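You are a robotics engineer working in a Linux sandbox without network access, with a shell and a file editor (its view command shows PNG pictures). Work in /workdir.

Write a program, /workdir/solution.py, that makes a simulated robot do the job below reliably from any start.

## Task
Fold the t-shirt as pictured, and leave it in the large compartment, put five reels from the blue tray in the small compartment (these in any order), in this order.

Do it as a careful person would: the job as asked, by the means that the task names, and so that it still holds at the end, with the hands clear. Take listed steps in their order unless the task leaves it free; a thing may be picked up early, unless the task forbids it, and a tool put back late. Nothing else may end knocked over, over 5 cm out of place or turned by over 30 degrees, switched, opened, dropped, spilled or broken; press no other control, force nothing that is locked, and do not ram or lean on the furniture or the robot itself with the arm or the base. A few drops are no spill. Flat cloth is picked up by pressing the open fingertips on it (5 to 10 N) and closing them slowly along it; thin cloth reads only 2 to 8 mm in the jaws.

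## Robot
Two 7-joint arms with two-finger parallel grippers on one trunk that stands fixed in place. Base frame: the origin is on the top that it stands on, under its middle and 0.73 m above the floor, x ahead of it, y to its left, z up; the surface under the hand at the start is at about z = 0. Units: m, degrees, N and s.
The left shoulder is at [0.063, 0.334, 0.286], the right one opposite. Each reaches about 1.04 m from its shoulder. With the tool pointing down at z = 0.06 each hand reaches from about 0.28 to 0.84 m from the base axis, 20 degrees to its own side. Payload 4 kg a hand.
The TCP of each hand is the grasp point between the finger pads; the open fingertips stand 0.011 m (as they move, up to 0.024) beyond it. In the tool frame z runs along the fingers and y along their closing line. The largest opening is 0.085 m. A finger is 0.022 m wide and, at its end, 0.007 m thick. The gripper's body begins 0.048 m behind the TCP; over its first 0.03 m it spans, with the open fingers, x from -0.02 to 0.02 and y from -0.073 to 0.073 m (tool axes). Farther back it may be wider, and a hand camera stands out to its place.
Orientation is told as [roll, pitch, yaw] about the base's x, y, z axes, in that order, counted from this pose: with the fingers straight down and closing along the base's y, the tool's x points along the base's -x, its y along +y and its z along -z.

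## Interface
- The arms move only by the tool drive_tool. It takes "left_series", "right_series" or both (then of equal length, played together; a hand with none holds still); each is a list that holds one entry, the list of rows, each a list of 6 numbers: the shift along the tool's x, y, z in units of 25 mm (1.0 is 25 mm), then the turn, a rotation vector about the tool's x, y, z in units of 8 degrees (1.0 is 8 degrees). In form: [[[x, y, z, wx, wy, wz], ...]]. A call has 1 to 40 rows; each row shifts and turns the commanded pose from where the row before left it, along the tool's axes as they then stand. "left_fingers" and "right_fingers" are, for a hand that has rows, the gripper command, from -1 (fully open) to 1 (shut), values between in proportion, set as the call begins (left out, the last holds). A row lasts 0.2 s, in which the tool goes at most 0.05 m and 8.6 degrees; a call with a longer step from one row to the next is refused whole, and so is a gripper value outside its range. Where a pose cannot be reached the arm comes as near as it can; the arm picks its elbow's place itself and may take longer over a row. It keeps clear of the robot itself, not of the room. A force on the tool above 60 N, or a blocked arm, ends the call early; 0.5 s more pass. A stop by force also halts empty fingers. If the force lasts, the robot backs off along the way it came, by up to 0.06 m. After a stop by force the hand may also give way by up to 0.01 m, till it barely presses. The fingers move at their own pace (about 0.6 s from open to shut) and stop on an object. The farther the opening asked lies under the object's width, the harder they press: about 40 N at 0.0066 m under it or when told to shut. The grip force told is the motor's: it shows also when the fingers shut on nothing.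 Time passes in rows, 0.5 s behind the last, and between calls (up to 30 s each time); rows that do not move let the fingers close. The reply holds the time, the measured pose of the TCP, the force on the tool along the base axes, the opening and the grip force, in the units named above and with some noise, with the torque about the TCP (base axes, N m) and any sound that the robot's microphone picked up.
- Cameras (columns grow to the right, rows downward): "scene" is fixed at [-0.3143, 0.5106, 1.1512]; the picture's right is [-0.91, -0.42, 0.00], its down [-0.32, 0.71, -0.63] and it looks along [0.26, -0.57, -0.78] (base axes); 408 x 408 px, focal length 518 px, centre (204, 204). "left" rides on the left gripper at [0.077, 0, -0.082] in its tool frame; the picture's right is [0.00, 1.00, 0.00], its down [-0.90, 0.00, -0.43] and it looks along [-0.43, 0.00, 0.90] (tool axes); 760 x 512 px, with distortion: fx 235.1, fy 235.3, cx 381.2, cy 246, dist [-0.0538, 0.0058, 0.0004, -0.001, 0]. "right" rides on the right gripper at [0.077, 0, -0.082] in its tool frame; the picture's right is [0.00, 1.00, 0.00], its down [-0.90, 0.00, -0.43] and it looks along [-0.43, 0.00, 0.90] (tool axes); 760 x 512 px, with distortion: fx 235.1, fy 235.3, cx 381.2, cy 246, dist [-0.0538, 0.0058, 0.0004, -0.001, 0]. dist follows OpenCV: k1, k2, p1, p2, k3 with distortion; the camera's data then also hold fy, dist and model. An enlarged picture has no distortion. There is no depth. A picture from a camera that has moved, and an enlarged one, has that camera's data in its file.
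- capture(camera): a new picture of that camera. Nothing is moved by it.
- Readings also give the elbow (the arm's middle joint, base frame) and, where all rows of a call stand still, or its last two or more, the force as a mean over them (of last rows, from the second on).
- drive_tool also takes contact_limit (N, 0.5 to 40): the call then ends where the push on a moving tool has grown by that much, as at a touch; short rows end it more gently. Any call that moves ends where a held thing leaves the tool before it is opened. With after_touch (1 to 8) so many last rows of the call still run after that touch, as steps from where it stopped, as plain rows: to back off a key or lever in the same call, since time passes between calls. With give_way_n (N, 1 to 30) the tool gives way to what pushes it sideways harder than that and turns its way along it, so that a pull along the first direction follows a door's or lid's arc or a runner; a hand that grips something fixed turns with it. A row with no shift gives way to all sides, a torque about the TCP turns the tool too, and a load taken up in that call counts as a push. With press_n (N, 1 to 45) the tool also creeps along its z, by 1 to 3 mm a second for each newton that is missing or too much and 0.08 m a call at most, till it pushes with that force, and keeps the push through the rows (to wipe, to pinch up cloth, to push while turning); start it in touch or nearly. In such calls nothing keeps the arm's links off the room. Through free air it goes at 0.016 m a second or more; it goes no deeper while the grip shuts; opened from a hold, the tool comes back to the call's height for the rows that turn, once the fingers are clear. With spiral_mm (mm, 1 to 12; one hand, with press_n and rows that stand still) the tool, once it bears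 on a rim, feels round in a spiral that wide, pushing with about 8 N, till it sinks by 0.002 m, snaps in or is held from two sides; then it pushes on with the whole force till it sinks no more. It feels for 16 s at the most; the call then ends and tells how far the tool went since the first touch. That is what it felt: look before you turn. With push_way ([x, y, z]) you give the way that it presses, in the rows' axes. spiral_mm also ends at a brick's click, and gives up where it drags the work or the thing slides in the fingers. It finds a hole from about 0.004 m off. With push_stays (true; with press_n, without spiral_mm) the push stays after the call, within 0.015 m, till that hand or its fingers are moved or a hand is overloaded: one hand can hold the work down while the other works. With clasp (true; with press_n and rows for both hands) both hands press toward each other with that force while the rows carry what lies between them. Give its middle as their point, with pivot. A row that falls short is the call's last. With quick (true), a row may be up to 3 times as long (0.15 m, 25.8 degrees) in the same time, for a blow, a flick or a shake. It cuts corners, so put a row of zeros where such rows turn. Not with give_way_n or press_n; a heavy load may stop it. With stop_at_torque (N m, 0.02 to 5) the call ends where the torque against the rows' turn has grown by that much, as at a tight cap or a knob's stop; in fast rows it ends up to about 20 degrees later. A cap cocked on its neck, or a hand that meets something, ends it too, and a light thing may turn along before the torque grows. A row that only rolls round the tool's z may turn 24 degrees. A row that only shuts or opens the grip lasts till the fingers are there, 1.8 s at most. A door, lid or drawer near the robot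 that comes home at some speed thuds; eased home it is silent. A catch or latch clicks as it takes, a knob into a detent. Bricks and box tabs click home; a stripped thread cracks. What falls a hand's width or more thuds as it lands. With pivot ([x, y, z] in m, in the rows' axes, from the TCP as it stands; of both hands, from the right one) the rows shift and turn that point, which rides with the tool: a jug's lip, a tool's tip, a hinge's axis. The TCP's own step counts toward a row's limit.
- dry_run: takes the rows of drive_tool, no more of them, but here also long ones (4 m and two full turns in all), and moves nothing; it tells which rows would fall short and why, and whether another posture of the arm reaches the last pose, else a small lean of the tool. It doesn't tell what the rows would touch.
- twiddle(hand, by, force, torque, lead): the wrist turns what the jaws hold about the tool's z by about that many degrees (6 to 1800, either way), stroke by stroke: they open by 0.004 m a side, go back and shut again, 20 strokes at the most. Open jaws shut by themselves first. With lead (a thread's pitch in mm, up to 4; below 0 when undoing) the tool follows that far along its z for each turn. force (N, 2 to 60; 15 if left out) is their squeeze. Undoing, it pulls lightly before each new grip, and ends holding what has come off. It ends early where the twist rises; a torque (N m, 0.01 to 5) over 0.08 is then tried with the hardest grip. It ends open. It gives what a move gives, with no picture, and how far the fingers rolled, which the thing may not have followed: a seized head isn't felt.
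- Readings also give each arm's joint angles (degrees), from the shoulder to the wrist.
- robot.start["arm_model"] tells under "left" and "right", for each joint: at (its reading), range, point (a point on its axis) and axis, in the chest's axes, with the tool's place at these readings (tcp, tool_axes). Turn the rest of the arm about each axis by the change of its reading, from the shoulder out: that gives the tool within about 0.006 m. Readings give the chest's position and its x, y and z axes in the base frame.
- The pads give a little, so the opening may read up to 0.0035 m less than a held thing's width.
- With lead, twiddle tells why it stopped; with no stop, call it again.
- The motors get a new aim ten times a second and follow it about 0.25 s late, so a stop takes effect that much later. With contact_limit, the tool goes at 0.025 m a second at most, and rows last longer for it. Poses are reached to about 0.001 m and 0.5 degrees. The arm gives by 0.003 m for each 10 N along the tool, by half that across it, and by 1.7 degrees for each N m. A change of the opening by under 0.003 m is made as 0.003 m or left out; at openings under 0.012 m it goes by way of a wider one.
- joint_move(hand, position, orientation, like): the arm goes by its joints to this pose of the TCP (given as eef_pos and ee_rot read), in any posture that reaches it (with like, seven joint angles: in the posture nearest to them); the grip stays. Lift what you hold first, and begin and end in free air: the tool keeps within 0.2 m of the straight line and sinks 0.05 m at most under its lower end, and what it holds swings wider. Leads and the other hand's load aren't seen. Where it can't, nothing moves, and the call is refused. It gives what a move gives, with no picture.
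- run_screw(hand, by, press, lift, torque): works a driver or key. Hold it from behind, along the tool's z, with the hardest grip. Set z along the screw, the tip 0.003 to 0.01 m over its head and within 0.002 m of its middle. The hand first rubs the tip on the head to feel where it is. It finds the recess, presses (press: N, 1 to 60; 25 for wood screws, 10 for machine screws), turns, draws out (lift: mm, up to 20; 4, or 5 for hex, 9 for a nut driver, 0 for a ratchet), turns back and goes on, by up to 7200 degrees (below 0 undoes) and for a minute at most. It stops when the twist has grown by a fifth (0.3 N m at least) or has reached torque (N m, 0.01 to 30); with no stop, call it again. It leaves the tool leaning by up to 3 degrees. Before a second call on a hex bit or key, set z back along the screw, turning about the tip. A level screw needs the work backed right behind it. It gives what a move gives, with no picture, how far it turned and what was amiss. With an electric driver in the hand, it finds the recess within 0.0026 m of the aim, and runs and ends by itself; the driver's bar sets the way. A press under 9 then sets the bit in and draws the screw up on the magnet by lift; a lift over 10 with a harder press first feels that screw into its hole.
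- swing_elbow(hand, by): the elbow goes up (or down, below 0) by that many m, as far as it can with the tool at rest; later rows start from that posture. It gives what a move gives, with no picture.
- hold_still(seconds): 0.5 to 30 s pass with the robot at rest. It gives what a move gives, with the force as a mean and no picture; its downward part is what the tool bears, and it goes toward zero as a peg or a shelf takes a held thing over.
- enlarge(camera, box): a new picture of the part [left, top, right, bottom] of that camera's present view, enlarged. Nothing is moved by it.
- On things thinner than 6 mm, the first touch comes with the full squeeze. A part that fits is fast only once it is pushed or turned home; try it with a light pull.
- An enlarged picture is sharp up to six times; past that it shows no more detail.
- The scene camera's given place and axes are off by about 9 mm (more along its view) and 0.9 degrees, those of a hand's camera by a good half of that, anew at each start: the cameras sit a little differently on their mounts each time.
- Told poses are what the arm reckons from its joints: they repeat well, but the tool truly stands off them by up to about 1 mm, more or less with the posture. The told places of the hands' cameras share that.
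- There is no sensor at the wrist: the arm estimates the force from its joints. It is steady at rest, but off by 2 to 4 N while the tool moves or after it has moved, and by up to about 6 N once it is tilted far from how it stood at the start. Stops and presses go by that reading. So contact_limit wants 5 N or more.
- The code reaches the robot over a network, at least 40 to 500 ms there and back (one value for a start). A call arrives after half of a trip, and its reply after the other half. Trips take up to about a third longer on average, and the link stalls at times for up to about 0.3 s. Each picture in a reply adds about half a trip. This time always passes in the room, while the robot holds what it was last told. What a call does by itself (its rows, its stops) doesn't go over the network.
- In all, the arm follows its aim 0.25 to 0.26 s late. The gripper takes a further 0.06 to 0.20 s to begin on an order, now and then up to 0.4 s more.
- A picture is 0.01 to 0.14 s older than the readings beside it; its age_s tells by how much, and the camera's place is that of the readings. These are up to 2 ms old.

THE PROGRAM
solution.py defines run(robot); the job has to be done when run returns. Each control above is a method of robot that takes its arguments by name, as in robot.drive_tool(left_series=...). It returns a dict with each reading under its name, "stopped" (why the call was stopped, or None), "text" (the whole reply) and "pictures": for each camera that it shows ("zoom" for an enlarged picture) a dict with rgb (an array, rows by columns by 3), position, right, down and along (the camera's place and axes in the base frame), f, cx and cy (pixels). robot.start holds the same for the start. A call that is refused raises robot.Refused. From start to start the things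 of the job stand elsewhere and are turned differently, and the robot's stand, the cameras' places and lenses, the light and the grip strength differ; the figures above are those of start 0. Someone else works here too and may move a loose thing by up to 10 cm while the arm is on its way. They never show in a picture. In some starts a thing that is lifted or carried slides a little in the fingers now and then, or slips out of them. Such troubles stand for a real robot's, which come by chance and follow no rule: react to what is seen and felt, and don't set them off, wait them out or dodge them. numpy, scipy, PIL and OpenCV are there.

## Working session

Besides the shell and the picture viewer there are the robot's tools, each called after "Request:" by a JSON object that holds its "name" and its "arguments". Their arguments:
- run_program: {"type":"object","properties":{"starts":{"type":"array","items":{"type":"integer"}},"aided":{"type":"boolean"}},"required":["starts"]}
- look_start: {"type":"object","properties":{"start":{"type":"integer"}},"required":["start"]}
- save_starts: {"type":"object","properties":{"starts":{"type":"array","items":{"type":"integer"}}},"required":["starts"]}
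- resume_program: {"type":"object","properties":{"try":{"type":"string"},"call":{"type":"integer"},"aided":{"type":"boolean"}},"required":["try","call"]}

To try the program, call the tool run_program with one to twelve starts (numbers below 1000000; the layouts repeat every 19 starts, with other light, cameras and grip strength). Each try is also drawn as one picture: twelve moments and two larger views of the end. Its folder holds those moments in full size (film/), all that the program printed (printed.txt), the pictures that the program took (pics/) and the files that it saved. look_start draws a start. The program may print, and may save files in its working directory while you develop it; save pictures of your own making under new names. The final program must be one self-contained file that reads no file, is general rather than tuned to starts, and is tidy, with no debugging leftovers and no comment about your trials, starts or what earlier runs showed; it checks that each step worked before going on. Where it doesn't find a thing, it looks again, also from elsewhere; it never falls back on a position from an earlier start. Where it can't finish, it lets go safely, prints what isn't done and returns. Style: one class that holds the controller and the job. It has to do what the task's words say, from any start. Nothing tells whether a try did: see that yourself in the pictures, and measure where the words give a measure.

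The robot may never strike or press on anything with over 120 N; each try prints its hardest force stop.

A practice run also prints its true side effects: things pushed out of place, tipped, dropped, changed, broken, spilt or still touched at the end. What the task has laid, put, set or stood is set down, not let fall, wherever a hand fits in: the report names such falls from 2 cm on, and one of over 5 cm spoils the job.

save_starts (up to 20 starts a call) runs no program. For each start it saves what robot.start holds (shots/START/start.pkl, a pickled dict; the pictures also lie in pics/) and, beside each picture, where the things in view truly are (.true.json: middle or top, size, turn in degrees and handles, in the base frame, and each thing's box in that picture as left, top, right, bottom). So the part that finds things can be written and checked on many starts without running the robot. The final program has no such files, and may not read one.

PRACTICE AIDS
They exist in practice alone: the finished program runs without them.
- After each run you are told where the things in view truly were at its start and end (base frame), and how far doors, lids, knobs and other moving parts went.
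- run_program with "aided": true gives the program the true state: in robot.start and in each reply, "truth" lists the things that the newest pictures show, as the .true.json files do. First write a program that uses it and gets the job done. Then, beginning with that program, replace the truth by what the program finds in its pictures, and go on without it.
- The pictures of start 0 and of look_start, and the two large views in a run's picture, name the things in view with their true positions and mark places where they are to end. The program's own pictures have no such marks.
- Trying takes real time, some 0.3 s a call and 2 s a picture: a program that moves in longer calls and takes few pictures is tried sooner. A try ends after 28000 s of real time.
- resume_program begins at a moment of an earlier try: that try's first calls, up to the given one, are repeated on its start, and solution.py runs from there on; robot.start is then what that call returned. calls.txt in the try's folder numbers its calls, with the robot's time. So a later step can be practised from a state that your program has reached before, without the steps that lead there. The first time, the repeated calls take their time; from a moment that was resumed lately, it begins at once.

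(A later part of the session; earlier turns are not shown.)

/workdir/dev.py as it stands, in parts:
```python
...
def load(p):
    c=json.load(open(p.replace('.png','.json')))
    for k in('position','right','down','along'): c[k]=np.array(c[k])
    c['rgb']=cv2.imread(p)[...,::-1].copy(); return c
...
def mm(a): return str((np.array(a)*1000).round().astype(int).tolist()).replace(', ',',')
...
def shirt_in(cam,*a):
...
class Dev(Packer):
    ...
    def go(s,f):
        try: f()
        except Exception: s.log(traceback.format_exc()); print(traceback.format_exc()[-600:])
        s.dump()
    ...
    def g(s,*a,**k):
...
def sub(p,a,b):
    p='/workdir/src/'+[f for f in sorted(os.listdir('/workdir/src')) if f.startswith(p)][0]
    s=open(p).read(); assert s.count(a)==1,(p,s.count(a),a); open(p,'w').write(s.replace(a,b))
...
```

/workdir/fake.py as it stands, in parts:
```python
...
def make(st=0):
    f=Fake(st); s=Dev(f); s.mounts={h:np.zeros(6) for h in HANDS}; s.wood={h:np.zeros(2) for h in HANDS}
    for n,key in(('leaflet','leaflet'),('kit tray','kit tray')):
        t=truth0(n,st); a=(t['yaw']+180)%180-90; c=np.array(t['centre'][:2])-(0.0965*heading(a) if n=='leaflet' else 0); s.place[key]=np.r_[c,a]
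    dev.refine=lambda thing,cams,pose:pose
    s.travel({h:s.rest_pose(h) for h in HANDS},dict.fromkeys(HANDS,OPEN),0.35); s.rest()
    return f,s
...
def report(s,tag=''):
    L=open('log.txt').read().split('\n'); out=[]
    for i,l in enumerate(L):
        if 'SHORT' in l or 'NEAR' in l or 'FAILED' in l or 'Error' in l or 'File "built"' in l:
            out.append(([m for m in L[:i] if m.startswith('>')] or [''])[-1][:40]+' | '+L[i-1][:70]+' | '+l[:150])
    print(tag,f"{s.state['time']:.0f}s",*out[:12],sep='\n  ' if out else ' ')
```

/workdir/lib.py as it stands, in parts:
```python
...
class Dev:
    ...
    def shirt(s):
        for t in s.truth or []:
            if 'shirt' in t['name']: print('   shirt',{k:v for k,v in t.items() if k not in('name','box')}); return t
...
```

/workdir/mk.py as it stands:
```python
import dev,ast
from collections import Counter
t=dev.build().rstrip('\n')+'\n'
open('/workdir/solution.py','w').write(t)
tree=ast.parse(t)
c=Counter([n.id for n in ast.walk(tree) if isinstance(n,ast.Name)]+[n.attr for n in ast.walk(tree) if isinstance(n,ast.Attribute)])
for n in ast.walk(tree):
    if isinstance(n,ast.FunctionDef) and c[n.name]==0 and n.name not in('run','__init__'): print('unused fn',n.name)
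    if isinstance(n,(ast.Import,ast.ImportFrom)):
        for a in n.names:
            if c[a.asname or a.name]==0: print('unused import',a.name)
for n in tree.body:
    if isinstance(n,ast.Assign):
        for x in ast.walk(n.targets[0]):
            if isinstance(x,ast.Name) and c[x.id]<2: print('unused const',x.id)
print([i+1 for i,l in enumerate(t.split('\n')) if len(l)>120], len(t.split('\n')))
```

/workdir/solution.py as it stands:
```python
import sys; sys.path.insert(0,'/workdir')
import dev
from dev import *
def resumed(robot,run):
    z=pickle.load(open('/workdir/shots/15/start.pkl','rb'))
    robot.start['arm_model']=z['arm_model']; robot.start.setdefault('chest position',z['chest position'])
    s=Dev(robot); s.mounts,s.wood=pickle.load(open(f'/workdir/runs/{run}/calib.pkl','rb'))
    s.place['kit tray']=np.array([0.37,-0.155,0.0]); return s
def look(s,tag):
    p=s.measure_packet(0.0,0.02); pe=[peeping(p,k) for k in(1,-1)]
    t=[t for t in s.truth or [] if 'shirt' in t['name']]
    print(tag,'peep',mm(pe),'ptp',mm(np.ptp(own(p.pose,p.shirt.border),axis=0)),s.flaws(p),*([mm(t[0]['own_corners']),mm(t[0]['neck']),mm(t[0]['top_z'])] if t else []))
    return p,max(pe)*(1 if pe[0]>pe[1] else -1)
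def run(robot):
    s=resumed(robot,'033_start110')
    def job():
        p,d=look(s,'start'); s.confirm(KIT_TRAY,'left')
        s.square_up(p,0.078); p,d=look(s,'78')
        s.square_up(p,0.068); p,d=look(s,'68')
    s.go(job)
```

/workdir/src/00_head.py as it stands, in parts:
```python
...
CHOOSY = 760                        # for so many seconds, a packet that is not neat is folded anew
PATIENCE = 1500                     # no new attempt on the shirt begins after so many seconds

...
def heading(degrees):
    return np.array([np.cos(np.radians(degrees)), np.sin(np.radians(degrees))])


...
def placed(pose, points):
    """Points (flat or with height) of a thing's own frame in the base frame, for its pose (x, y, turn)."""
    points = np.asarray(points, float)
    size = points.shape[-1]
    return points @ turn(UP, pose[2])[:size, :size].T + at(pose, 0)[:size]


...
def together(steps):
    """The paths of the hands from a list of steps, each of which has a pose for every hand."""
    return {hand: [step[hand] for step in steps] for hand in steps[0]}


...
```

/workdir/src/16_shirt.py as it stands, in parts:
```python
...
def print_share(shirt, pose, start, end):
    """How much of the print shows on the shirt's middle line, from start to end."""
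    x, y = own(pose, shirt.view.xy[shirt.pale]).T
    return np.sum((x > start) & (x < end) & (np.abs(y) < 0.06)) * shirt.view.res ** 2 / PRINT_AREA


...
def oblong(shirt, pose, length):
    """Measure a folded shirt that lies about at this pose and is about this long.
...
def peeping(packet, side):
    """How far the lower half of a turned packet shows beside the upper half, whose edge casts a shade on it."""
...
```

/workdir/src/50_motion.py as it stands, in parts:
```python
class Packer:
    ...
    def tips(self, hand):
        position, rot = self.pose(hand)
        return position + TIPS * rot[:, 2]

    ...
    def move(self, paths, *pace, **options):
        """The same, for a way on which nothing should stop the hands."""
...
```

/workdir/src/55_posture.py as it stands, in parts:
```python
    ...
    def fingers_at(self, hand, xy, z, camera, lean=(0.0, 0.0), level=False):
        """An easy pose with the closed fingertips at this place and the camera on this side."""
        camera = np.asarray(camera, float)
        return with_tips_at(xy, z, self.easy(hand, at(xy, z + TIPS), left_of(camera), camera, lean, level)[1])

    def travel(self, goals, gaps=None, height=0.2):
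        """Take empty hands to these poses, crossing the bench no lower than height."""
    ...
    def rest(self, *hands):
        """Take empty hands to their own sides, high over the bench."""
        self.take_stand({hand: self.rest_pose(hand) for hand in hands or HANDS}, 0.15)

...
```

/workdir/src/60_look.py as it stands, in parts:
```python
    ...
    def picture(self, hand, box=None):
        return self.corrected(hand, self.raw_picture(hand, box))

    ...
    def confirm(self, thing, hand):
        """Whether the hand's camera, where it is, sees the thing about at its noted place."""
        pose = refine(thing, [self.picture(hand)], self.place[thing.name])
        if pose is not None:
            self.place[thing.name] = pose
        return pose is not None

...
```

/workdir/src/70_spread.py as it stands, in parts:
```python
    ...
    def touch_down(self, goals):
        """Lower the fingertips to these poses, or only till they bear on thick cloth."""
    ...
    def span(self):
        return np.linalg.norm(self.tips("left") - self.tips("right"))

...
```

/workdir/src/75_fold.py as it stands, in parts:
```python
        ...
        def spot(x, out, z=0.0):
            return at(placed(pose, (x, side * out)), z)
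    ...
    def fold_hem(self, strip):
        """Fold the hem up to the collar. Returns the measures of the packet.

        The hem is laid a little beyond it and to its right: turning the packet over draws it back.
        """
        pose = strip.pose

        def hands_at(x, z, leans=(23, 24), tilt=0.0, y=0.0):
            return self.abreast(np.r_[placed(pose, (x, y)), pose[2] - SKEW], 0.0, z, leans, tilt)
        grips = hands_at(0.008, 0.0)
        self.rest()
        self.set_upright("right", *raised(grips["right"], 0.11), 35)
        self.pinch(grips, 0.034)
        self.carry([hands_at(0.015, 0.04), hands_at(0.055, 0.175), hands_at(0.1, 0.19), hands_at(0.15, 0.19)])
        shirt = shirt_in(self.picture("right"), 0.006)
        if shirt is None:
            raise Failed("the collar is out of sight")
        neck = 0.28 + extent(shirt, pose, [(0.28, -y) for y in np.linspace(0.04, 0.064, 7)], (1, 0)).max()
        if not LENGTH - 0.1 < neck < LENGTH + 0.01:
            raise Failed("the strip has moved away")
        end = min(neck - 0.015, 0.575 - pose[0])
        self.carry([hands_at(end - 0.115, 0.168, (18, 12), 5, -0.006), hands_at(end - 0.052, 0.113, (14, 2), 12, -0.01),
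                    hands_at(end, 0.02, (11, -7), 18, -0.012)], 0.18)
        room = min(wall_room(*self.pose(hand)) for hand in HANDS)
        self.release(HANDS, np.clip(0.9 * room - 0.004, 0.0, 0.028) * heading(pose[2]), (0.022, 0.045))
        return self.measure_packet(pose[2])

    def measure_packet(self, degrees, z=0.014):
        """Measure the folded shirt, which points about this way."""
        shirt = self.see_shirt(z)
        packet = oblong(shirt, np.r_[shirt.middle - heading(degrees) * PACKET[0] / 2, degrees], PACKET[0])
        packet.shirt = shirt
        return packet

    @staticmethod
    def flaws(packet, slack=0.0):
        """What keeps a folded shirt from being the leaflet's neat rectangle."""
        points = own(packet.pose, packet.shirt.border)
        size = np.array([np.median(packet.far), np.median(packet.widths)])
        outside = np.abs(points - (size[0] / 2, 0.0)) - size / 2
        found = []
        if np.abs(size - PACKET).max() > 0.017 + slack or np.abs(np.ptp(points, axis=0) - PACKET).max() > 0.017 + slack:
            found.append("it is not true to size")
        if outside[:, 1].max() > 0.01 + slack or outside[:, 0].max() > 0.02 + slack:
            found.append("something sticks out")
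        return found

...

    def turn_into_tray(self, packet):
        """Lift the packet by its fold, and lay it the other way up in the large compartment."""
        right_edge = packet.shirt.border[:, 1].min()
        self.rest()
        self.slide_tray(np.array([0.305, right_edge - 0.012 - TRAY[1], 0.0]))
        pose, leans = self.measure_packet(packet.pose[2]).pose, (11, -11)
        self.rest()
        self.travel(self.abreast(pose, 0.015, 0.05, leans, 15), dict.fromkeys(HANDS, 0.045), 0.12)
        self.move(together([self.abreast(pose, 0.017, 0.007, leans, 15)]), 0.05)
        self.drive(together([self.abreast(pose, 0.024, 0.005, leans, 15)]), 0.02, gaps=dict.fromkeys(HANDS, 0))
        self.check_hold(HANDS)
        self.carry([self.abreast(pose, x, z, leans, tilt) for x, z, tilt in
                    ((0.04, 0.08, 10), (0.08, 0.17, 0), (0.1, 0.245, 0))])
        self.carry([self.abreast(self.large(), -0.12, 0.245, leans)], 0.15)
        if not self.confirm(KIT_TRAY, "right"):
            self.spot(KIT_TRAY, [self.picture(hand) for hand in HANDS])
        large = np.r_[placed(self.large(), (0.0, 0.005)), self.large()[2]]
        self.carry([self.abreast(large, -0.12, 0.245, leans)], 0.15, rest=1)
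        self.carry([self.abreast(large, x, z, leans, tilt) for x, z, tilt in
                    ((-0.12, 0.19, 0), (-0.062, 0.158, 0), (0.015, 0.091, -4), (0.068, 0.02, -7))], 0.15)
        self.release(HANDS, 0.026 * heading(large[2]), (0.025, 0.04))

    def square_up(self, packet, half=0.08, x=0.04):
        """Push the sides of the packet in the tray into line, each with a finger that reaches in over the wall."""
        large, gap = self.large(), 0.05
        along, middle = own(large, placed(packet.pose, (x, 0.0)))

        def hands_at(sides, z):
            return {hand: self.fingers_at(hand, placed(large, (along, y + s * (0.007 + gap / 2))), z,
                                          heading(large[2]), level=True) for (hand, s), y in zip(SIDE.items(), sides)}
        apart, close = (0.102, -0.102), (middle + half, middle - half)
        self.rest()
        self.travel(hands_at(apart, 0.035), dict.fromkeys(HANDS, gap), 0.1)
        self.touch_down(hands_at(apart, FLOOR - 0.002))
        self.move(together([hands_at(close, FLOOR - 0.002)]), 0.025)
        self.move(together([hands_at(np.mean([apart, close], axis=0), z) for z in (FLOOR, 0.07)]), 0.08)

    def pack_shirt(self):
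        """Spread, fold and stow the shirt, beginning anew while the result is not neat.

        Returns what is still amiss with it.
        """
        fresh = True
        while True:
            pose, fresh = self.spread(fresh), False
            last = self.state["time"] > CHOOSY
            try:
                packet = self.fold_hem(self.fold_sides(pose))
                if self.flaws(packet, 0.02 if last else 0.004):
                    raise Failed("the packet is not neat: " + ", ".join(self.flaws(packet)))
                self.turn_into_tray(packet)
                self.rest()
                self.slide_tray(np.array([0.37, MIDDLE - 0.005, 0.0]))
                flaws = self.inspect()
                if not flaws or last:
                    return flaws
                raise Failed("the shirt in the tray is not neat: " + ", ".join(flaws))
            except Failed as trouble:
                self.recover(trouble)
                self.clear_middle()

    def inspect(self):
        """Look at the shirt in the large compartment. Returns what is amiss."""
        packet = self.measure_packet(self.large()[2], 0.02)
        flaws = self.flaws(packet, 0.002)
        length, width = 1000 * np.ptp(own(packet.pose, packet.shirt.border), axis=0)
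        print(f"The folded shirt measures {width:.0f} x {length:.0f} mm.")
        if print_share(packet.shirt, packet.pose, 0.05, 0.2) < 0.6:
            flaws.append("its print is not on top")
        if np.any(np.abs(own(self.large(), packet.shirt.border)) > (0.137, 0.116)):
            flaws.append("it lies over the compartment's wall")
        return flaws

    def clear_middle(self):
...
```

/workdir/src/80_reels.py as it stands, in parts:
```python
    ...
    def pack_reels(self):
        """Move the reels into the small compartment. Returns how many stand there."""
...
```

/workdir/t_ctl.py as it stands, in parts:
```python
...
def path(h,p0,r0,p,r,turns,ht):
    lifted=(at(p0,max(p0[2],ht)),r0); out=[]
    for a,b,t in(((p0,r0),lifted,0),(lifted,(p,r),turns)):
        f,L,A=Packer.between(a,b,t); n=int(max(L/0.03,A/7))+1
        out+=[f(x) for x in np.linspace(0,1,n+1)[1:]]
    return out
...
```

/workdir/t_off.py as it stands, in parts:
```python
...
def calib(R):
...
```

```bash
cd /workdir && grep -n "def touch_down" -A22 src/*.py | cut -d- -f3- ; grep -n "def confirm" -A26 src/60_look.py; grep -n "def spot" -A16 src/60_look.py; grep -n "def slide_tray" -A48 src/65_rigid.py; grep -n "def see_shirt" -A22 src/60_look.py; cat runs/035_start110/printed.txt; cat runs/035_start110/log.txt 2>/dev/null | head -70
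```

```text
src/70_spread.py:3:    def touch_down(self, goals):
        """Lower the fingertips to these poses, or only till they bear on thick cloth."""
        for _ in goals:
            if not self.drive({hand: [goal] for hand, goal in goals.items()}, 0.05, contact_limit=20):
                return
            for hand in goals:
                push = self.state[hand + "_wrist_force"][2]
                if push > 15:
                    goals[hand] = raised(self.pose(hand), 0.0002 * (push - 10))
        self.drive({hand: [goal] for hand, goal in goals.items()}, 0.02)

    def pinch(self, grips, gap=0.032, height=0.1):
        """Press the open fingertips on the cloth and close them; the grips have the tips on the bench."""
        self.travel({hand: raised(grip, 0.03) for hand, grip in grips.items()}, dict.fromkeys(grips, gap), height)
        for clearance in (-0.0005, -0.0015, -0.0025):
            self.touch_down({hand: raised(grip, clearance + np.abs(grip[1][2, :2]) @ (0.008, 0.4 * gap))
                             for hand, grip in grips.items()})
            self.jaws(dict.fromkeys(grips, 0))
            grips = {hand: grip for hand, grip in grips.items() if not self.holds(hand)}
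            if not grips:
                return
            self.move({hand: [raised(grip, 0.03)] for hand, grip in grips.items()}, 0.1)
            self.jaws(dict.fromkeys(grips, gap))
64:    def confirm(self, thing, hand):
65-        """Whether the hand's camera, where it is, sees the thing about at its noted place."""
66-        pose = refine(thing, [self.picture(hand)], self.place[thing.name])
67-        if pose is not None:
68-            self.place[thing.name] = pose
69-        return pose is not None
70-
71-    def overview(self, hand="left", y=MIDDLE):
72-        """A picture of the middle of the bench from straight above."""
73-        self.travel({hand: (np.array([0.375, y, 0.39]), rpy(0, 5, 0))}, {hand: OPEN})
74-        return self.picture(hand, [140, 0, 620, 300])
75-
76-    def see_shirt(self, z=0.003):
77-        """Clear the view and look at the shirt, whose edges are about at height z."""
78-        self.rest()
79-        for hand, y in (("left", MIDDLE), ("left", 0.05), ("right", -0.55)):
80-            shirt = shirt_in(self.overview(hand, y), z)
81-            if shirt:
82-                return shirt
83-            self.rest(hand)
84-        raise Failed("the shirt was not found")
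85-
43:    def spot(self, thing, cams):
44-        """Search these pictures for a rigid thing, and note its place."""
45-        pose, score = search(thing, cams)
46-        pose = refine(thing, cams, pose) if score > 0.6 else None
47-        if pose is not None:
48-            self.place[thing.name] = pose
49-        return pose is not None
50-
51-    def look_for(self, thing, y):
52-        """Find a rigid thing that was last about at this y, looking from one place after another."""
53-        self.rest()
54-        for shift, z in ((0.0, 0.33), (0.15, 0.38), (-0.15, 0.38), (0.3, 0.35), (-0.3, 0.35)):
55-            there = float(np.clip(y + shift, -0.75, 0.15))
56-            hand = "left" if there > -0.2 else "right"
57-            self.travel({hand: self.easy(hand, [0.3, there, z], (0, 1), (1, 0), (0.3, 0))}, {hand: OPEN}, 0.33)
58-            found = self.spot(thing, [self.picture(hand)])
59-            self.rest(hand)
83:    def slide_tray(self, goal):
84-        """Slide the kit tray to a pose, passing in front of the right arm's foot."""
85-        def standing(pose):
86-            return raised(self.tray_grip(pose), 0.16)
87-        for attempt in range(4):
88-            pose = self.approach(KIT_TRAY, "right", standing, 0.06, 0.2)
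89-            self.home.setdefault("kit tray", pose)
90-            if np.linalg.norm(pose[:2] - goal[:2]) < 0.008 and abs(pose[2] - goal[2]) < 3:
91-                return
92-            grip = self.tray_grip(pose)
93-            self.move({"right": [raised(grip, 0.025)]}, gaps={"right": 0.018})
94-            if self.feel_to("right", grip) < 0.005:
95-                self.jaws({"right": 0})
96-            if self.holds("right"):
97-                way = [goal]
98-                if (pose[1] < -0.5) != (goal[1] < -0.5):
99-                    way.insert(0, np.array([0.305, -0.53, 0.0]))
100-                if not self.drive({"right": [self.tray_grip(p) for p in way]}, 0.1, 15):
101-                    self.place["kit tray"] = goal
102-            self.jaws({"right": 0.018})
103-            self.move({"right": [raised(self.pose("right"), 0.05)]})
104-        raise Failed("the kit tray did not follow the hand")
105-
76:    def see_shirt(self, z=0.003):
77-        """Clear the view and look at the shirt, whose edges are about at height z."""
78-        self.rest()
79-        for hand, y in (("left", MIDDLE), ("left", 0.05), ("right", -0.55)):
80-            shirt = shirt_in(self.overview(hand, y), z)
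81-            if shirt:
82-                return shirt
83-            self.rest(hand)
84-        raise Failed("the shirt was not found")
85-
start peep [20,0] ptp [225,185] ['something sticks out'] [[325,-189,9],[324,-115,6],[416,-199,14],[401,-104,23]] [308,-155,6] 44
78 peep [18,0] ptp [224,176] [] [[324,-187,10],[323,-115,6],[416,-198,14],[401,-104,23]] [306,-154,6] 44
68 peep [16,0] ptp [223,173] [] [[324,-184,11],[322,-115,6],[416,-198,14],[401,-104,23]] [306,-153,6] 44
> measure_packet @0 374s 0.000 0.020
#1 377s/6 l [450,280,301] [0,0,180] F[0,0,0] g85.2 q[7,12,0,93,0,74,-6] 
   S top 44 own [[325,-189,9],[324,-115,6],[416,-199,14],[401,-104,23]] neck [308,-155,6] open 0.25
#2 380s/11 l [376,-150,389] [0,5,0] F[-2,1,1] g85.2 q[47,48,-36,22,23,115,116] 
#3 380s enlarge left
   shirt s003.jpg mid[410,-152] area 0.036 print 0.98
< measure_packet pose[0.306,-0.159,2.930] w[164,186,181,176,173,169,168,168,166] near[6,-4,1,3,2,0,-3,-12,-5] far[207,210,210,211,213,214,213,212,210]
#4 380s capture left
   refine kit tray [0.370,-0.155,0.000] -> [0.370,-0.155,0.060] true [0.370,-0.155,0.000]
> square_up @4 380s pose[0.306,-0.159,2.930] w[164,186,181,176,173,169,168,168,166] near[6,-4,1,3,2,0,-3,-12,-5] far[207,210,210,211,213,214,213,212,210] 0.078
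#5 385s/20 l [449,281,300] [0,0,-180] F[-1,0,-1] g85.2 q[12,12,6,94,-1,73,-5] 
#6 388s/24 l [344,-21,59] [0,0,180] F[-1,1,-1] g50.3 q[50,38,0,104,0,37,-51] 
#6 388s/24 r [347,-290,60] [0,0,-180] F[0,1,0] g50.3 q[4,25,-4,134,6,19,-14] 
#7 391s/33 l [346,-21,27] [0,0,180] F[-1,0,0] g50.3 q[50,42,0,104,0,33,-51] 
#7 391s/33 r [346,-288,27] [0,0,-180] F[-1,-1,0] g50.3 q[5,31,-3,135,6,12,-14] 
#8 392s/43 l [347,-47,26] [0,0,180] F[-2,0,0] g50.3 q[52,43,0,100,0,35,-53] 
#8 392s/43 r [346,-267,26] [0,0,-180] F[-2,-1,-1] g50.3 q[11,32,-1,134,5,13,-18] 
   S top 44 own [[325,-186,11],[323,-115,8],[416,-198,14],[401,-105,24]] neck [307,-152,6] open 0.23
#9 394s/52 l [346,-34,95] [0,0,180] F[-1,0,-1] g50.3 q[50,35,0,100,0,44,-51] 
#9 394s/52 r [347,-278,95] [0,0,-180] F[0,1,1] g50.3 q[4,20,-6,131,3,28,-13] 
   S top 44 own [[324,-187,10],[323,-115,6],[416,-198,14],[401,-104,23]] neck [306,-154,6] open 0.24
> measure_packet @9 394s 0.000 0.020
#10 396s/55 l [449,280,300] [0,0,180] F[-1,0,0] g50.3 q[13,12,7,93,-2,74,-4] 
#10 396s/55 r [449,-550,300] [0,0,180] F[0,0,0] g50.3 q[-26,19,4,83,-1,77,30] 
#11 400s/60 l [376,-151,387] [0,5,0] F[-1,0,0] g85.2 q[48,47,-31,23,19,114,116] 
#12 400s enlarge left
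   shirt s012.jpg mid[411,-152] area 0.035 print 1.03
< measure_packet pose[0.305,-0.157,2.332] w[167,174,174,174,172,169,168,168,166] near[7,-3,1,3,3,0,-2,-10,-3] far[209,212,213,213,214,215,214,213,211]
> square_up @12 400s pose[0.305,-0.157,2.332] w[167,174,174,174,172,169,168,168,166] near[7,-3,1,3,3,0,-2,-10,-3] far[209,212,213,213,214,215,214,213,211] 0.068
#13 404s/67 l [450,281,302] [0,0,-180] F[-1,0,0] g85.2 q[17,12,13,93,-2,74,-4] 
#14 406s/70 l [343,-20,58] [0,0,180] F[-1,0,0] g50.3 q[54,38,4,104,-4,38,-47] 
#14 406s/70 r [344,-289,59] [0,0,-180] F[0,0,0] g50.3 q[6,25,-1,135,3,19,-11] 
#15 408s/73 l [345,-22,26] [0,0,180] F[-1,1,0] g50.3 q[53,41,3,105,-5,32,-46] 
#15 408s/73 r [346,-289,26] [0,0,-180] F[1,1,0] g50.3 q[6,32,-1,135,3,12,-11] 
#16 410s/86 l [345,-56,26] [0,0,180] F[-1,0,0] g50.3 q[55,43,4,99,-5,36,-48] 
#16 410s/86 r [346,-255,26] [0,0,-180] F[0,-1,2] g50.3 q[13,32,0,134,1,13,-15] 
   S top 44 own [[327,-181,16],[323,-118,8],[416,-198,15],[401,-106,24]] neck [309,-153,6] open 0.22
#17 411s/97 l [345,-39,95] [0,0,180] F[-1,0,0] g50.3 q[55,35,5,99,-4,45,-48] 
#17 411s/97 r [345,-273,95] [0,0,-180] F[0,1,-2] g50.3 q[8,19,-2,132,1,28,-12] 
   S top 44 own [[324,-184,11],[322,-115,6],[416,-198,14],[401,-104,23]] neck [306,-153,6] open 0.24
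> measure_packet @17 411s 0.000 0.020
#18 413s/100 l [449,280,300] [0,0,-180] F[-1,0,-1] g50.3 q[18,12,14,94,-3,74,-3] 
#18 413s/100 r [450,-550,299] [0,0,-180] F[0,1,-2] g50.3 q[-23,19,9,83,-3,77,33] 
#19 417s/104 l [374,-151,389] [0,5,0] F[-1,0,0] g85.2 q[49,46,-24,23,14,114,118] 
#20 417s enlarge left
   shirt s020.jpg mid[413,-152] area 0.035 print 1.02
< measure_packet pose[0.307,-0.158,2.943] w[157,162,166,170,171,169,168,168,167] near[6,-2,0,2,1,0,-2,-9,-5] far[208,210,211,212,212,213,213,212,211]
```

```bash
cd /workdir && cat > t_out.py <<'E'
import dev
from dev import *
out=pickle.load(open('/workdir/w/off.pkl','rb'))
for R,d in out.items():
    st=R.split('/')[-1]
    sh=shirt_in(d['tray'],0.02); t=oblong(sh,np.r_[sh.middle-(0.11,0),0],0.22); t.shirt=sh
    pts=own(t.pose,sh.border); size=np.array([np.median(t.far),np.median(t.widths)])
    o=np.abs(pts-(size[0]/2,0))-size/2
    k=o[:,1].argmax()
    print(st,'peep',mm([peeping(t,s) for s in(1,-1)]),'size',mm(size),'ptp',mm(np.ptp(pts,axis=0)),'out',mm(o.max(0)),'at',mm(pts[k]),'w',mm(t.widths[[0,1,2,4,8]]),'y',mm([sh.border[:,1].min()+0.155,sh.border[:,1].max()+0.155]),'x0',mm(sh.border[:,0].min()))
E
python t_out.py
```

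```text
032_start100 peep [8,0] size [213,177] ptp [221,189] out [9,7] at [25,95] w [179,188,181,177,172] y [-90,99] x0 288
032_start101 peep [23,0] size [212,174] ptp [229,197] out [16,12] at [31,99] w [174,196,188,178,168] y [-106,90] x0 288
032_start82 peep [23,0] size [207,167] ptp [223,182] out [16,10] at [23,93] w [181,180,177,167,161] y [-97,85] x0 285
032_start91 peep [20,0] size [206,174] ptp [213,195] out [6,12] at [45,99] w [186,196,192,174,171] y [-98,97] x0 294
032_start92 peep [8,0] size [209,171] ptp [221,178] out [12,4] at [36,90] w [171,177,173,172,169] y [-94,88] x0 288
032_start93 peep [0,0] size [209,164] ptp [220,175] out [8,10] at [65,92] w [161,164,175,166,164] y [-93,84] x0 293
032_start94 peep [16,0] size [206,168] ptp [214,190] out [7,14] at [44,98] w [175,191,185,168,167] y [-97,94] x0 292
032_start95 peep [20,0] size [213,171] ptp [229,193] out [12,13] at [38,98] w [171,195,189,178,166] y [-105,88] x0 285
032_start96 peep [22,0] size [209,173] ptp [218,193] out [7,11] at [47,97] w [169,190,187,177,166] y [-110,86] x0 292
032_start97 peep [11,0] size [213,171] ptp [222,184] out [8,8] at [28,93] w [172,183,180,171,161] y [-98,85] x0 300
032_start98 peep [26,0] size [207,173] ptp [217,195] out [9,11] at [20,98] w [196,193,185,173,154] y [-103,91] x0 292
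032_start99 peep [8,0] size [215,176] ptp [222,183] out [7,5] at [40,93] w [175,184,183,180,173] y [-89,93] x0 300
033_start102 peep [0,0] size [212,187] ptp [222,194] out [9,4] at [46,-98] w [187,195,194,189,184] y [-97,99] x0 289
033_start103 peep [21,0] size [207,175] ptp [220,188] out [12,8] at [24,95] w [183,187,181,175,174] y [-96,94] x0 295
033_start104 peep [8,0] size [209,171] ptp [219,179] out [9,6] at [36,91] w [173,180,176,171,167] y [-82,97] x0 289
033_start105 peep [15,0] size [208,174] ptp [218,188] out [8,10] at [33,97] w [172,189,181,174,177] y [-91,97] x0 300
033_start106 peep [0,14] size [206,176] ptp [212,182] out [6,3] at [35,91] w [181,181,179,176,172] y [-85,97] x0 301
033_start107 peep [0,0] size [210,174] ptp [222,178] out [11,2] at [65,89] w [174,177,178,176,168] y [-90,92] x0 291
033_start108 peep [7,0] size [211,168] ptp [225,173] out [13,4] at [32,88] w [168,175,174,167,169] y [-82,91] x0 286
033_start109 peep [17,0] size [209,174] ptp [229,192] out [18,11] at [29,98] w [178,191,185,174,169] y [-94,98] x0 289
033_start110 peep [22,0] size [211,170] ptp [224,185] out [11,11] at [32,96] w [164,186,182,174,167] y [-91,93] x0 293
033_start111 peep [0,0] size [210,168] ptp [220,173] out [7,3] at [55,87] w [167,173,172,170,168] y [-88,91] x0 305
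033_start112 peep [0,12] size [207,178] ptp [216,188] out [7,6] at [40,-95] w [178,189,185,178,170] y [-93,97] x0 299
033_start113 peep [0,0] size [215,178] ptp [225,182] out [9,2] at [45,-91] w [178,183,183,178,170] y [-86,96] x0 299
```

```bash
cd /workdir && cp -r src old/src_035 && python - <<'E'
from dev import sub
s=open('src/75_fold.py').read()
a=s.index('    def square_up'); b=s.index('    def pack_shirt')
s=s[:a]+'''    def square_up(self, packet):
        """Push the sides of the packet in the tray into line, each with a finger that reaches in over the wall."""
        large, gap = self.large(), 0.05
        along, middle = own(large, placed(packet.pose, (0.037, 0.0)))
        half = max(np.median(packet.widths) / 2 - 0.007, 0.078)

        def hands_at(sides, heights):
            return {hand: self.fingers_at(hand, placed(large, (along, y + s * (0.007 + gap / 2))), z,
                                          heading(large[2]), level=True)
                    for (hand, s), y, z in zip(SIDE.items(), sides, np.broadcast_to(heights, 2))}
        apart, close = np.array([0.104, -0.104]), np.array([middle + half, middle - half])
        self.rest()
        self.travel(hands_at(apart, 0.035), dict.fromkeys(HANDS, gap), 0.1)
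        self.touch_down(hands_at(apart, FLOOR - 0.002))
        heights = np.array([self.tips(hand)[2] for hand in HANDS])
        if heights.max() < TRAY[2] - 0.006:
            self.move(together([hands_at(close, heights)]), 0.025)
            apart = (apart + close) / 2
        self.move(together([hands_at(apart, z) for z in (heights + 0.002, 0.07)]), 0.08)

'''+s[b:]
open('src/75_fold.py','w').write(s)
sub('75','''        points = own(packet.pose, packet.shirt.border)
        size = np.array([np.median(packet.far), np.median(packet.widths)])
        outside = np.abs(points - (size[0] / 2, 0.0)) - size / 2
        found = []
        if np.abs(size - PACKET).max() > 0.017 + slack or np.abs(np.ptp(points, axis=0) - PACKET).max() > 0.017 + slack:
            found.append("it is not true to size")
        if outside[:, 1].max() > 0.01 + slack or outside[:, 0].max() > 0.02 + slack:
''','''        found = []
        if np.abs(np.array([packet.size, packet.span]) - PACKET).max() > 0.017 + slack:
            found.append("it is not true to size")
        if np.any(packet.outside > np.add((0.02, 0.01), slack)):
''')
sub('75','''        """Measure the folded shirt, which points about this way."""
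''','''        """Measure the folded shirt, which points about this way: its size, its whole span, and what lies outside."""
''')
sub('75','''        packet.shirt = shirt
        return packet
''','''        points = own(packet.pose, shirt.border)
        packet.shirt, packet.span = shirt, np.ptp(points, axis=0)
        packet.size = np.array([np.median(packet.far), np.median(packet.widths)])
        packet.outside = np.abs(points - (packet.size[0] / 2, 0.0)).max(axis=0) - packet.size / 2
        return packet
''')
sub('75','''        """Look at the shirt in the large compartment. Returns what is amiss."""
        packet = self.measure_packet(self.large()[2], 0.02)
        flaws = self.flaws(packet, 0.002)
        length, width = 1000 * np.ptp(own(packet.pose, packet.shirt.border), axis=0)
        print(f"The folded shirt measures {width:.0f} x {length:.0f} mm.")
        if print_share(packet.shirt, packet.pose, 0.05, 0.2) < 0.6:
            flaws.append("its print is not on top")
        if np.any(np.abs(own(self.large(), packet.shirt.border)) > (0.137, 0.116)):
            flaws.append("it lies over the compartment's wall")
        return flaws
''','''        """Look at the shirt in the large compartment, and square it up if it flares. Returns what is amiss."""
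        packet = self.measure_packet(self.large()[2], 0.02)
        if self.confirm(KIT_TRAY, "left") or self.spot(KIT_TRAY, [self.picture("left")]):
            if packet.outside[1] > 0.005 and self.in_large(packet):
                self.square_up(packet)
                packet = self.measure_packet(self.large()[2], 0.02)
        print(f"The folded shirt measures {1000 * packet.span[1]:.0f} x {1000 * packet.span[0]:.0f} mm.")
        flaws = self.flaws(packet, 0.002)
        if max(peeping(packet, side) for side in SIDE.values()) > 0.014:
            flaws.append("its hem shows beside the upper half")
        if print_share(packet.shirt, packet.pose, 0.05, 0.2) < 0.6:
            flaws.append("its print is not on top")
        if not self.in_large(packet):
            flaws.append("it lies over the compartment's wall")
        return flaws
''')
sub('75','''    def turn_into_tray(self, packet):''','''    def in_large(self, packet):
        return np.all(np.abs(own(self.large(), packet.shirt.border)) < (0.137, 0.116))

    def turn_into_tray(self, packet):''')
sub('75','''hands_at(end - 0.115, 0.168, (18, 12), 5, -0.006), hands_at(end - 0.052, 0.113, (14, 2), 12, -0.01),
                    hands_at(end, 0.02, (11, -7), 18, -0.012)]''','''hands_at(end - 0.115, 0.168, (18, 12), 5, -0.007), hands_at(end - 0.052, 0.113, (14, 2), 12, -0.012),
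                    hands_at(end, 0.02, (11, -7), 18, -0.014)]''')
sub('00','PATIENCE = 1500 ','PATIENCE = 1300 ')
E
grep -n "def tips" -A8 src/50_motion.py; grep -n "def fingers_at" -A12 src/*.py; cat fake.py | head -120; python mk.py
```

```text
23:    def tips(self, hand):
24-        position, rot = self.pose(hand)
25-        return position + TIPS * rot[:, 2]
26-
27-    def holds(self, hand):
28-        return self.shut[hand] and self.gap(hand) > 0.001
29-
30-    def base(self, hand):
31-        return np.array(self.models[hand]["point"][0][:2]) + self.chest[:2]
src/55_posture.py:35:    def fingers_at(self, hand, xy, z, camera, lean=(0.0, 0.0), level=False):
src/55_posture.py-36-        """An easy pose with the closed fingertips at this place and the camera on this side."""
src/55_posture.py-37-        camera = np.asarray(camera, float)
src/55_posture.py-38-        return with_tips_at(xy, z, self.easy(hand, at(xy, z + TIPS), left_of(camera), camera, lean, level)[1])
src/55_posture.py-39-
src/55_posture.py-40-    def travel(self, goals, gaps=None, height=0.2):
src/55_posture.py-41-        """Take empty hands to these poses, crossing the bench no lower than height."""
src/55_posture.py-42-        paths = {}
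src/55_posture.py-43-        for hand, (position, rot) in goals.items():
src/55_posture.py-44-            lifted = raised(self.pose(hand), max(height - self.pose(hand)[0][2], 0.0))
src/55_posture.py-45-            over = at(position, max(position[2], height)), rot
src/55_posture.py-46-            paths[hand] = [lifted, self.way_round(hand, lifted, over), position]
src/55_posture.py-47-        self.move(paths, 0.36, 75.0, gaps=gaps)
"""kinematic stand-in for the robot: finds Python errors and poses out of reach"""
import os; os.chdir('/workdir/w')
import sys; sys.path.insert(0,'/workdir')
import dev
from dev import *
class Fake:
    class Refused(Exception): pass
    def __init__(s,st=0):
        z=pickle.load(open(f'/workdir/shots/{st}/start.pkl','rb')); s.start=z; s.z={k:v for k,v in z.items() if k not in('pictures','arm_model')}; s.P=Packer(s); s.z['text']=''; s.z['stopped']=None
        s.pose={h:s.P.pose(h) for h in HANDS}; s.held=0.003; s.blank=dict(z['pictures']['left']); s.notes=[]; s.over={}
    def ik(s,h,pos,rot):
        q=np.array(s.z[h+'_joint angles'],float)
        for _ in range(8):
            tcp,axes,points,hinges=s.P.forward(h,q); e=np.r_[pos-tcp,0.3*rotvec(rot@axes.T)]
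            if np.linalg.norm(e)<0.0005: break
            J=np.vstack([np.cross(hinges,tcp-points).T,0.3*hinges.T]); I=J.T@np.linalg.inv(J@J.T+1e-4*np.eye(6))
            q=q+np.clip(np.degrees(I@e),-25,25)
        s.z[h+'_joint angles']=q.tolist()
        for j,lim in enumerate([160,115,75,143.5,160,116.5,163]):
            if abs(q[j])>lim and abs(q[j])>abs(s.over.get((h,j),0)): s.over[h,j]=q[j]
        if q[1]<-12: s.over[h,1]=min(q[1],s.over.get((h,1),0))
        return np.linalg.norm(e)
    def put(s,h,p,r):
        s.pose[h]=(p,r); s.z[h+'_eef_pos']=p.tolist(); s.z[h+'_ee_rot']=Rotation.from_matrix(r@DOWN).as_euler('xyz',degrees=True).tolist()
    def drive_tool(s,**k):
        worst={}; n=0; near=9; s.over={}
        series={h:k[h+'_series'][0] for h in HANDS if h+'_series' in k}
        n=len(list(series.values())[0]); assert 1<=n<=40 and all(len(v)==n for v in series.values())
        for i in range(n):
            for h,rows in series.items():
                row=np.array(rows[i]); p,r=s.pose[h]; lim=3 if k.get('quick') else 1
                if np.linalg.norm(row[:3])*0.025>0.05*lim+1e-6 or np.linalg.norm(row[3:])*8>8.6*lim: raise s.Refused('long row')
                p=p+r@row[:3]*0.025; r=r@Rotation.from_rotvec(row[3:]*8,degrees=True).as_matrix(); s.put(h,p,r)
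                worst[h]=max(worst.get(h,0),s.ik(h,p,r))
            pts={h:np.array([s.pose[h][0]+s.pose[h][1]@c for c in([0,0,-0.06],[0.077,0,-0.082],[0,0,-0.15],[0,0,-0.23],[0,0,-0.31])]) for h in HANDS}
            near=min(near,np.linalg.norm(pts['left'][:,None]-pts['right'],axis=2).min())
        for h in series:
            if h+'_fingers' in k:
                g=(1-k[h+'_fingers'])/2*OPEN; s.z[h+'_finger_gap']=max(g,s.held)
        s.z['time']+=0.2*n+0.7
        s.z['text']='\n'.join([f'SHORT {h} {w:.3f}' for h,w in worst.items() if w>0.005]+([f'NEAR {near:.3f}'] if near<0.1 else [])+[f'SHORT {h} q{j+1}={v:.0f}' for (h,j),v in s.over.items()])
        return dict(s.z)
    def joint_move(s,hand,position,orientation,like):
        s.z[hand+'_joint angles']=like; r=rpy(*orientation)
        for _ in range(3): s.ik(hand,np.array(position),r)
        s.put(hand,np.array(position),r); s.z["time"]+=3; s.over={}; s.z["text"]=""; return dict(s.z)
    def swing_elbow(s,hand,by):
        q=np.array(s.z[hand+'_joint angles'])
        for _ in range(200):
            if abs(q[2])<28: break
            tcp,axes,points,hinges=s.P.forward(hand,q); J=np.vstack([np.cross(hinges,tcp-points).T,0.3*hinges.T]); n=np.linalg.svd(J)[2][-1]
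            s.z[hand+'_joint angles']=(q-n*np.sign(n[2]*q[2])*2).tolist(); s.ik(hand,*s.pose[hand]); q=np.array(s.z[hand+'_joint angles'])
        return dict(s.z)
    def hold_still(s,seconds): return dict(s.z)
    def capture(s,camera): return dict(pictures={camera:s.blank},text='')
    def enlarge(s,camera,box): return dict(pictures={'zoom':s.blank},text='')
def make(st=0):
    f=Fake(st); s=Dev(f); s.mounts={h:np.zeros(6) for h in HANDS}; s.wood={h:np.zeros(2) for h in HANDS}
    for n,key in(('leaflet','leaflet'),('kit tray','kit tray')):
        t=truth0(n,st); a=(t['yaw']+180)%180-90; c=np.array(t['centre'][:2])-(0.0965*heading(a) if n=='leaflet' else 0); s.place[key]=np.r_[c,a]
    dev.refine=lambda thing,cams,pose:pose
    s.travel({h:s.rest_pose(h) for h in HANDS},dict.fromkeys(HANDS,OPEN),0.35); s.rest()
    return f,s
def drawn(poly,pose,pale=None):
    """a shirt seen as this polygon"""
    view=SimpleNamespace(res=0.001,corner=np.array([WALL,0.42])); x,y=np.meshgrid(np.arange(WALL,0,-0.001),np.arange(0.42,-0.75,-0.001),indexing='ij')
    rgb=np.full(x.shape+(3,),(200,160,100),np.uint8); cv2.fillPoly(rgb,[((view.corner-placed(pose,poly))[:,::-1]*1000).round().astype(np.int32)],(220,130,170))
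    view.rgb=rgb; view.xy=np.dstack([x,y]); view.seen=np.ones(x.shape,bool); view.light=rgb.mean(-1).astype(np.float32); view.tint=chroma(rgb,1.2)-chroma(rgb,1.2)[0,0]
    old=dev.top_view; dev.top_view=lambda *a:view
    try: return dev._shirt_in(None)
    finally: dev.top_view=old
def script(*shirts):
    q=list(shirts); dev.shirt_in=lambda *a:q.pop(0) if len(q)>1 else q[0]
def report(s,tag=''):
    L=open('log.txt').read().split('\n'); out=[]
    for i,l in enumerate(L):
        if 'SHORT' in l or 'NEAR' in l or 'FAILED' in l or 'Error' in l or 'File "built"' in l:
            out.append(([m for m in L[:i] if m.startswith('>')] or [''])[-1][:40]+' | '+L[i-1][:70]+' | '+l[:150])
    print(tag,f"{s.state['time']:.0f}s",*out[:12],sep='\n  ' if out else ' ')
[1304] 1640
```

```bash
cd /workdir && for r in 102 103 106 110; do echo $r; grep -n "enlarge" runs/033_start$r/calls.txt | awk '{printf "%s | ", $0}' | cut -c1-900; echo; tail -1 runs/033_start$r/calls.txt | cut -c1-200; done; ls -la --time-style=full-iso runs/033_start102 | head; ls -la --time-style=full-iso old/solution_033.py
```

```text
102
44:44 69.3 s enlarge | 51:51 91.1 s enlarge | 62:62 124.1 s enlarge | 72:72 152.5 s enlarge | 83:83 180.9 s enlarge | 102:102 223.1 s enlarge | 121:121 263.1 s enlarge | 136:136 304.1 s enlarge | 158:158 337.8 s enlarge | 184:184 385.9 s enlarge | 188:188 394.9 s enlarge | 211:211 446.4 s enlarge | 218:218 465.7 s enlarge | 229:229 488.1 s enlarge | 241:241 514.4 s enlarge | 252:252 542.2 s enlarge | 260:260 564.2 s enlarge | 271:271 589.9 s enlarge | 282:282 617.6 s enlarge | 293:293 646.0 s enlarge | 312:312 684.6 s enlarge | 331:331 721.4 s enlarge | 345:345 763.0 s enlarge | 359:359 786.2 s enlarge | 384:384 830.6 s enlarge | 

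604 1121.2 s joint_move
103
44:44 80.9 s enlarge | 51:51 105.2 s enlarge | 62:62 141.2 s enlarge | 72:72 169.4 s enlarge | 83:83 200.9 s enlarge | 102:102 245.6 s enlarge | 121:121 293.4 s enlarge | 136:136 338.3 s enlarge | 150:150 366.6 s enlarge | 176:176 420.7 s enlarge | 

287 615.8 s drive_tool
106
45:45 86.2 s enlarge | 52:52 105.2 s enlarge | 63:63 139.4 s enlarge | 73:73 171.3 s enlarge | 84:84 201.0 s enlarge | 103:103 245.3 s enlarge | 122:122 290.1 s enlarge | 135:135 328.4 s enlarge | 149:149 356.9 s enlarge | 174:174 409.3 s enlarge | 

387 764.6 s drive_tool
110
45:45 76.1 s enlarge | 52:52 95.2 s enlarge | 63:63 124.9 s enlarge | 73:73 151.7 s enlarge | 84:84 179.5 s enlarge | 103:103 218.1 s enlarge | 122:122 258.6 s enlarge | 137:137 301.0 s enlarge | 151:151 325.8 s enlarge | 177:177 373.5 s enlarge | 

278 539.3 s joint_move
total 1172
drwxr-xr-x   4 agent agent    4096 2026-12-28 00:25:44.716537125 +0000 .
drwxr-xr-x 155 agent agent    4096 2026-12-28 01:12:32.380411036 +0000 ..
-rw-r--r--   1 agent agent     413 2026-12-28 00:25:44.720537125 +0000 calib.pkl
-rw-r--r--   1 agent agent   13472 1970-01-01 00:00:00.000000000 +0000 calls.txt
drwxr-xr-x   2 agent agent    4096 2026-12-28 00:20:35.008551034 +0000 film
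-rw-r--r--   1 agent agent 1066880 1970-01-01 00:00:00.000000000 +0000 film.png
drwxr-xr-x   2 agent agent   12288 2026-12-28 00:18:16.109911615 +0000 pics
-rw-r--r--   1 agent agent     259 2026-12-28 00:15:44.920564062 +0000 printed.txt
-rw-r--r--   1 agent agent   78546 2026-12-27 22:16:54.605788637 +0000 solution.py
-rw-r--r-- 1 agent agent 78546 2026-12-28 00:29:40.540526535 +0000 old/solution_033.py
```

```bash
cd /workdir && cat > t_fake7.py <<'E'
from fake import *
import dev
f,s=make(0); s.home=dict(s.place); s.place["kit tray"]=np.array([0.37,-0.155,0.0])
W=[np.array(p) for p in [(0.25,0.12),(0.285,0.125),(0.25,0.17),(0.3,0.18),(0.34,0.15),(0.22,0.2)]]
held=[None]; cnt=[0]
def reels_in(cam,box): return [w.copy() for w in W if box[0]<w[0]<box[1] and box[2]<w[1]<box[3]]
dev.reels_in=reels_in
jaws=s.jaws
def j(g,*a,**k):
    p=s.tips('left')[:2]
    if g.get('left')==0:
        cnt[0]+=1
        k_=int(np.argmin([np.linalg.norm(w-p) for w in W]))
        if cnt[0]==2: f.held=0.0005
        else: f.held=0.033; held[0]=W.pop(k_); print('took',mm(held[0]),mm(p))
        if cnt[0]==3: W[0]=W[0]+(0.03,0.06)
    elif held[0] is not None: W.append(p); held[0]=None; print('put',mm(p)); f.held=0.0
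    return jaws(g,*a,**k)
s.jaws=j
s.go(lambda:print(s.pack_reels(),len(s.misses))); report(s,'reels')
E
python t_fake7.py; tail -5 w/log.txt; python t_fake2.py 2>&1 | cut -c1-200 | tail -22
cat > exp26.py <<'E'
import sys; sys.path.insert(0,'/workdir')
import dev
from dev import *
class Enough(Exception): pass
def resumed(robot,run):
    z=pickle.load(open('/workdir/shots/15/start.pkl','rb'))
    robot.start['arm_model']=z['arm_model']; robot.start.setdefault('chest position',z['chest position'])
    s=Dev(robot); s.mounts,s.wood=pickle.load(open(f'/workdir/runs/{run}/calib.pkl','rb'))
    s.place['kit tray']=np.array([0.37,-0.155,0.0]); return s
def run(robot):
    s=resumed(robot,'033_start110')
    place=s.place_reel
    def once(*a):
        place(*a); raise Enough
    s.place_reel=once
    def job():
        print(s.inspect())
        try: s.pack_reels()
        except Enough: print('one reel placed')
    s.go(job)
E
cp exp26.py solution.py
```

```text
took [220,200] [219,201]
put [233,-68]
took [300,180] [300,180]
put [233,-112]
took [250,170] [250,170]
put [233,-155]
took [285,125] [285,125]
put [233,-197]
took [280,180] [280,180]
put [233,-240]
5 1
reels
  90s
  >> find_reel @67 76s  | #68 77s/2 l [230,100,220] [0,17,0] F[0,0,0] g85.0 q[-12,36,-81,110,20, |    !! ['SHORT left q3=-81']
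  >> pick_reel @69 77s shirt (-0.085) | #70 79s/2 l [280,180,116] [0,0,90] F[0,0,0] g56.0 q[-1,19,-43,133,23,3 |    !! ['SHORT left q3=-77']
#79 88s/2 l [233,-240,32] [0,0,90] F[0,0,0] g33.0 q[58,58,-30,71,30,57,-3] 
<<< feel_to 0.000
#80 89s/2 l [233,-240,32] [0,0,90] F[0,0,0] g44.0 q[58,58,-30,71,30,57,-3] 
#81 90s/2 l [233,-240,101] [0,0,90] F[0,0,0] g44.0 q[57,53,-32,68,28,65,-1] 
< pack_reels 5
hem (0.46, -0.3, 48) 34s
hem (0.45, -0.01, -44) 34s
hem (0.44, -0.32, 62) 34s
hem (0.44, 0.02, -64)
  34s
  >> pinch @5 13s {left:([0.575,0.074,0.02 | #9 24s/0 r [370,-295,204] [0,0,-90] F[0,0,0] g3.0 q[-12,9,-21,117,4,53 |    !! ['NEAR 0.095']
sides 66s
[]
The folded shirt measures 180 x 215 mm.
['its print is not on top']
fold hem
  129s
  >>> set_upright @26 44s right [0.450,-0. | #35 63s/1 r [224,-441,269] [0,-11,90] F[0,0,0] g3.0 q[0,-10,39,122,-1, |    !! ['SHORT left q7=-164']
  >>> set_upright @26 44s right [0.450,-0. | #37 64s/1 r [224,-436,269] [0,-11,90] F[0,0,0] g3.0 q[0,-11,38,122,-1, |    !! ['SHORT left q7=-164']
  >>> set_upright @26 44s right [0.450,-0. | #38 67s/1 r [415,-436,44] [7,-11,89] F[0,0,0] g3.0 q[-1,41,32,111,-36, |    !! ['SHORT left q7=-164']
  >>> set_upright @52 85s right [0.450,-0. | #54 91s/1 l [375,-150,390] [0,5,0] F[0,0,0] g85.0 q[44,50,-56,23,40,11 |    !! ['SHORT left q6=117']
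  > clear_middle @56 91s  | #58 98s/1 l [375,-150,390] [0,5,0] F[0,0,0] g85.0 q[44,50,-60,23,43,11 |    !! ['SHORT left q6=118']
[ 0.16215454 -0.149997   -0.00176615]
spread 10s
faceup
  35s
  >> lay_between @12 27s 0.456 | #13 33s/0 r [560,-378,40] [0,0,-90] F[0,0,0] g3.0 q[-29,52,-41,93,42,5 |    !! ['SHORT right q2=-17']
```

Request:
{"name": "resume_program", "arguments": {"try": "033_start110", "call": 177}}

```text
start 110: the program crashed; ended at 374 s after 0 calls; force stops 0; side effects: kit tray was pushed out of place; picture: runs/036_start110/film.png
truly, at the start (base frame, m): large compartment top [0.186, -0.601, 0.004], turned -89.0 degrees; pink t-shirt middle [0.186, -0.169, 0.032], its own corners (two of the hem, then the upper outer ends) [[0.265, -0.164, 0.001], [0.193, -0.174, 0.001], [0.137, -0.071, 0.001], [0.241, -0.246, 0.001]], the middle of its top edge [0.102, -0.147, 0.005], 20% lying open; reel middle [0.12, 0.141, 0.015], turned 151.0 degrees; small compartment top [0.01, -0.603, 0.004], turned -89.0 degrees; reel middle [0.259, 0.144, 0.015], turned -109.0 degrees; reel middle [0.223, 0.209, 0.015], turned -134.0 degrees; reel middle [0.154, 0.208, 0.015], turned 176.0 degrees; reel middle [0.19, 0.143, 0.015], turned -159.0 degrees; folding leaflet middle [0.509, -0.278, 0.133], turned -85.0 degrees
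truly, at the end (base frame, m): large compartment top [0.409, -0.154, 0.004], turned -90.0 degrees; pink t-shirt middle [0.42, -0.154, 0.018], its own corners (two of the hem, then the upper outer ends) [[0.325, -0.189, 0.009], [0.324, -0.115, 0.006], [0.416, -0.199, 0.014], [0.401, -0.104, 0.023]], the middle of its top edge [0.308, -0.155, 0.006], 25% lying open; reel middle [0.12, 0.141, 0.015], turned 151.0 degrees; small compartment top [0.233, -0.155, 0.004], turned -90.0 degrees; reel middle [0.259, 0.144, 0.015], turned -109.0 degrees; reel middle [0.223, 0.209, 0.015], turned -134.0 degrees; reel middle [0.154, 0.208, 0.015], turned 176.0 degrees; reel middle [0.19, 0.143, 0.015], turned -159.0 degrees; kit tray middle [0.37, -0.155, 0.011], turned -90.0 degrees
e_stand
  File "built", line 767, in travel
  File "built", line 695, in move
  File "built", line 689, in drive
  File "/workdir/dev.py", line 128, in call
    s.dump()
    ~~~~~~^^
  File "/workdir/dev.py", line 126, in dump
    def dump(s): pickle.dump((s.n,{k:v for k,v in s.__dict__.items() if k not in('robot','state','logf','sf','truth','n','depth','last','t0')}),s.sf); s.sf.flush()
                 ~~~~~~~~~~~^^^^^^^^^^^^^^^^^^^^^^^^^^^^^^^^^^^^^^^^^^^^^^^^^^^^^^^^^^^^^^^^^^^^^^^^^^^^^^^^^^^^^^^^^^^^^^^^^^^^^^^^^^^^^^^^^^^^^^^^^
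AttributeError: Can't get local object 'run.<locals>.once'

Traceback (most recent call last):
  File "solution.py", line 20, in run
    s.go(job)
    ~~~~^^^^^
  File "/workdir/dev.py", line 147, in go
    s.dump()
    ~~~~~~^^
  File "/workdir/dev.py", line 126, in dump
    def dump(s): pickle.dump((s.n,{k:v for k,v in s.__dict__.items() if k not in('robot','state','logf','sf','truth','n','depth','last','t0')}),s.sf); s.sf.flush()
                 ~~~~~~~~~~~^^^^^^^^^^^^^^^^^^^^^^^^^^^^^^^^^^^^^^^^^^^^^^^^^^^^^^^^^^^^^^^^^^^^^^^^^^^^^^^^^^^^^^^^^^^^^^^^^^^^^^^^^^^^^^^^^^^^^^^^^
AttributeError: Can't get local object 'run.<locals>.once'
```

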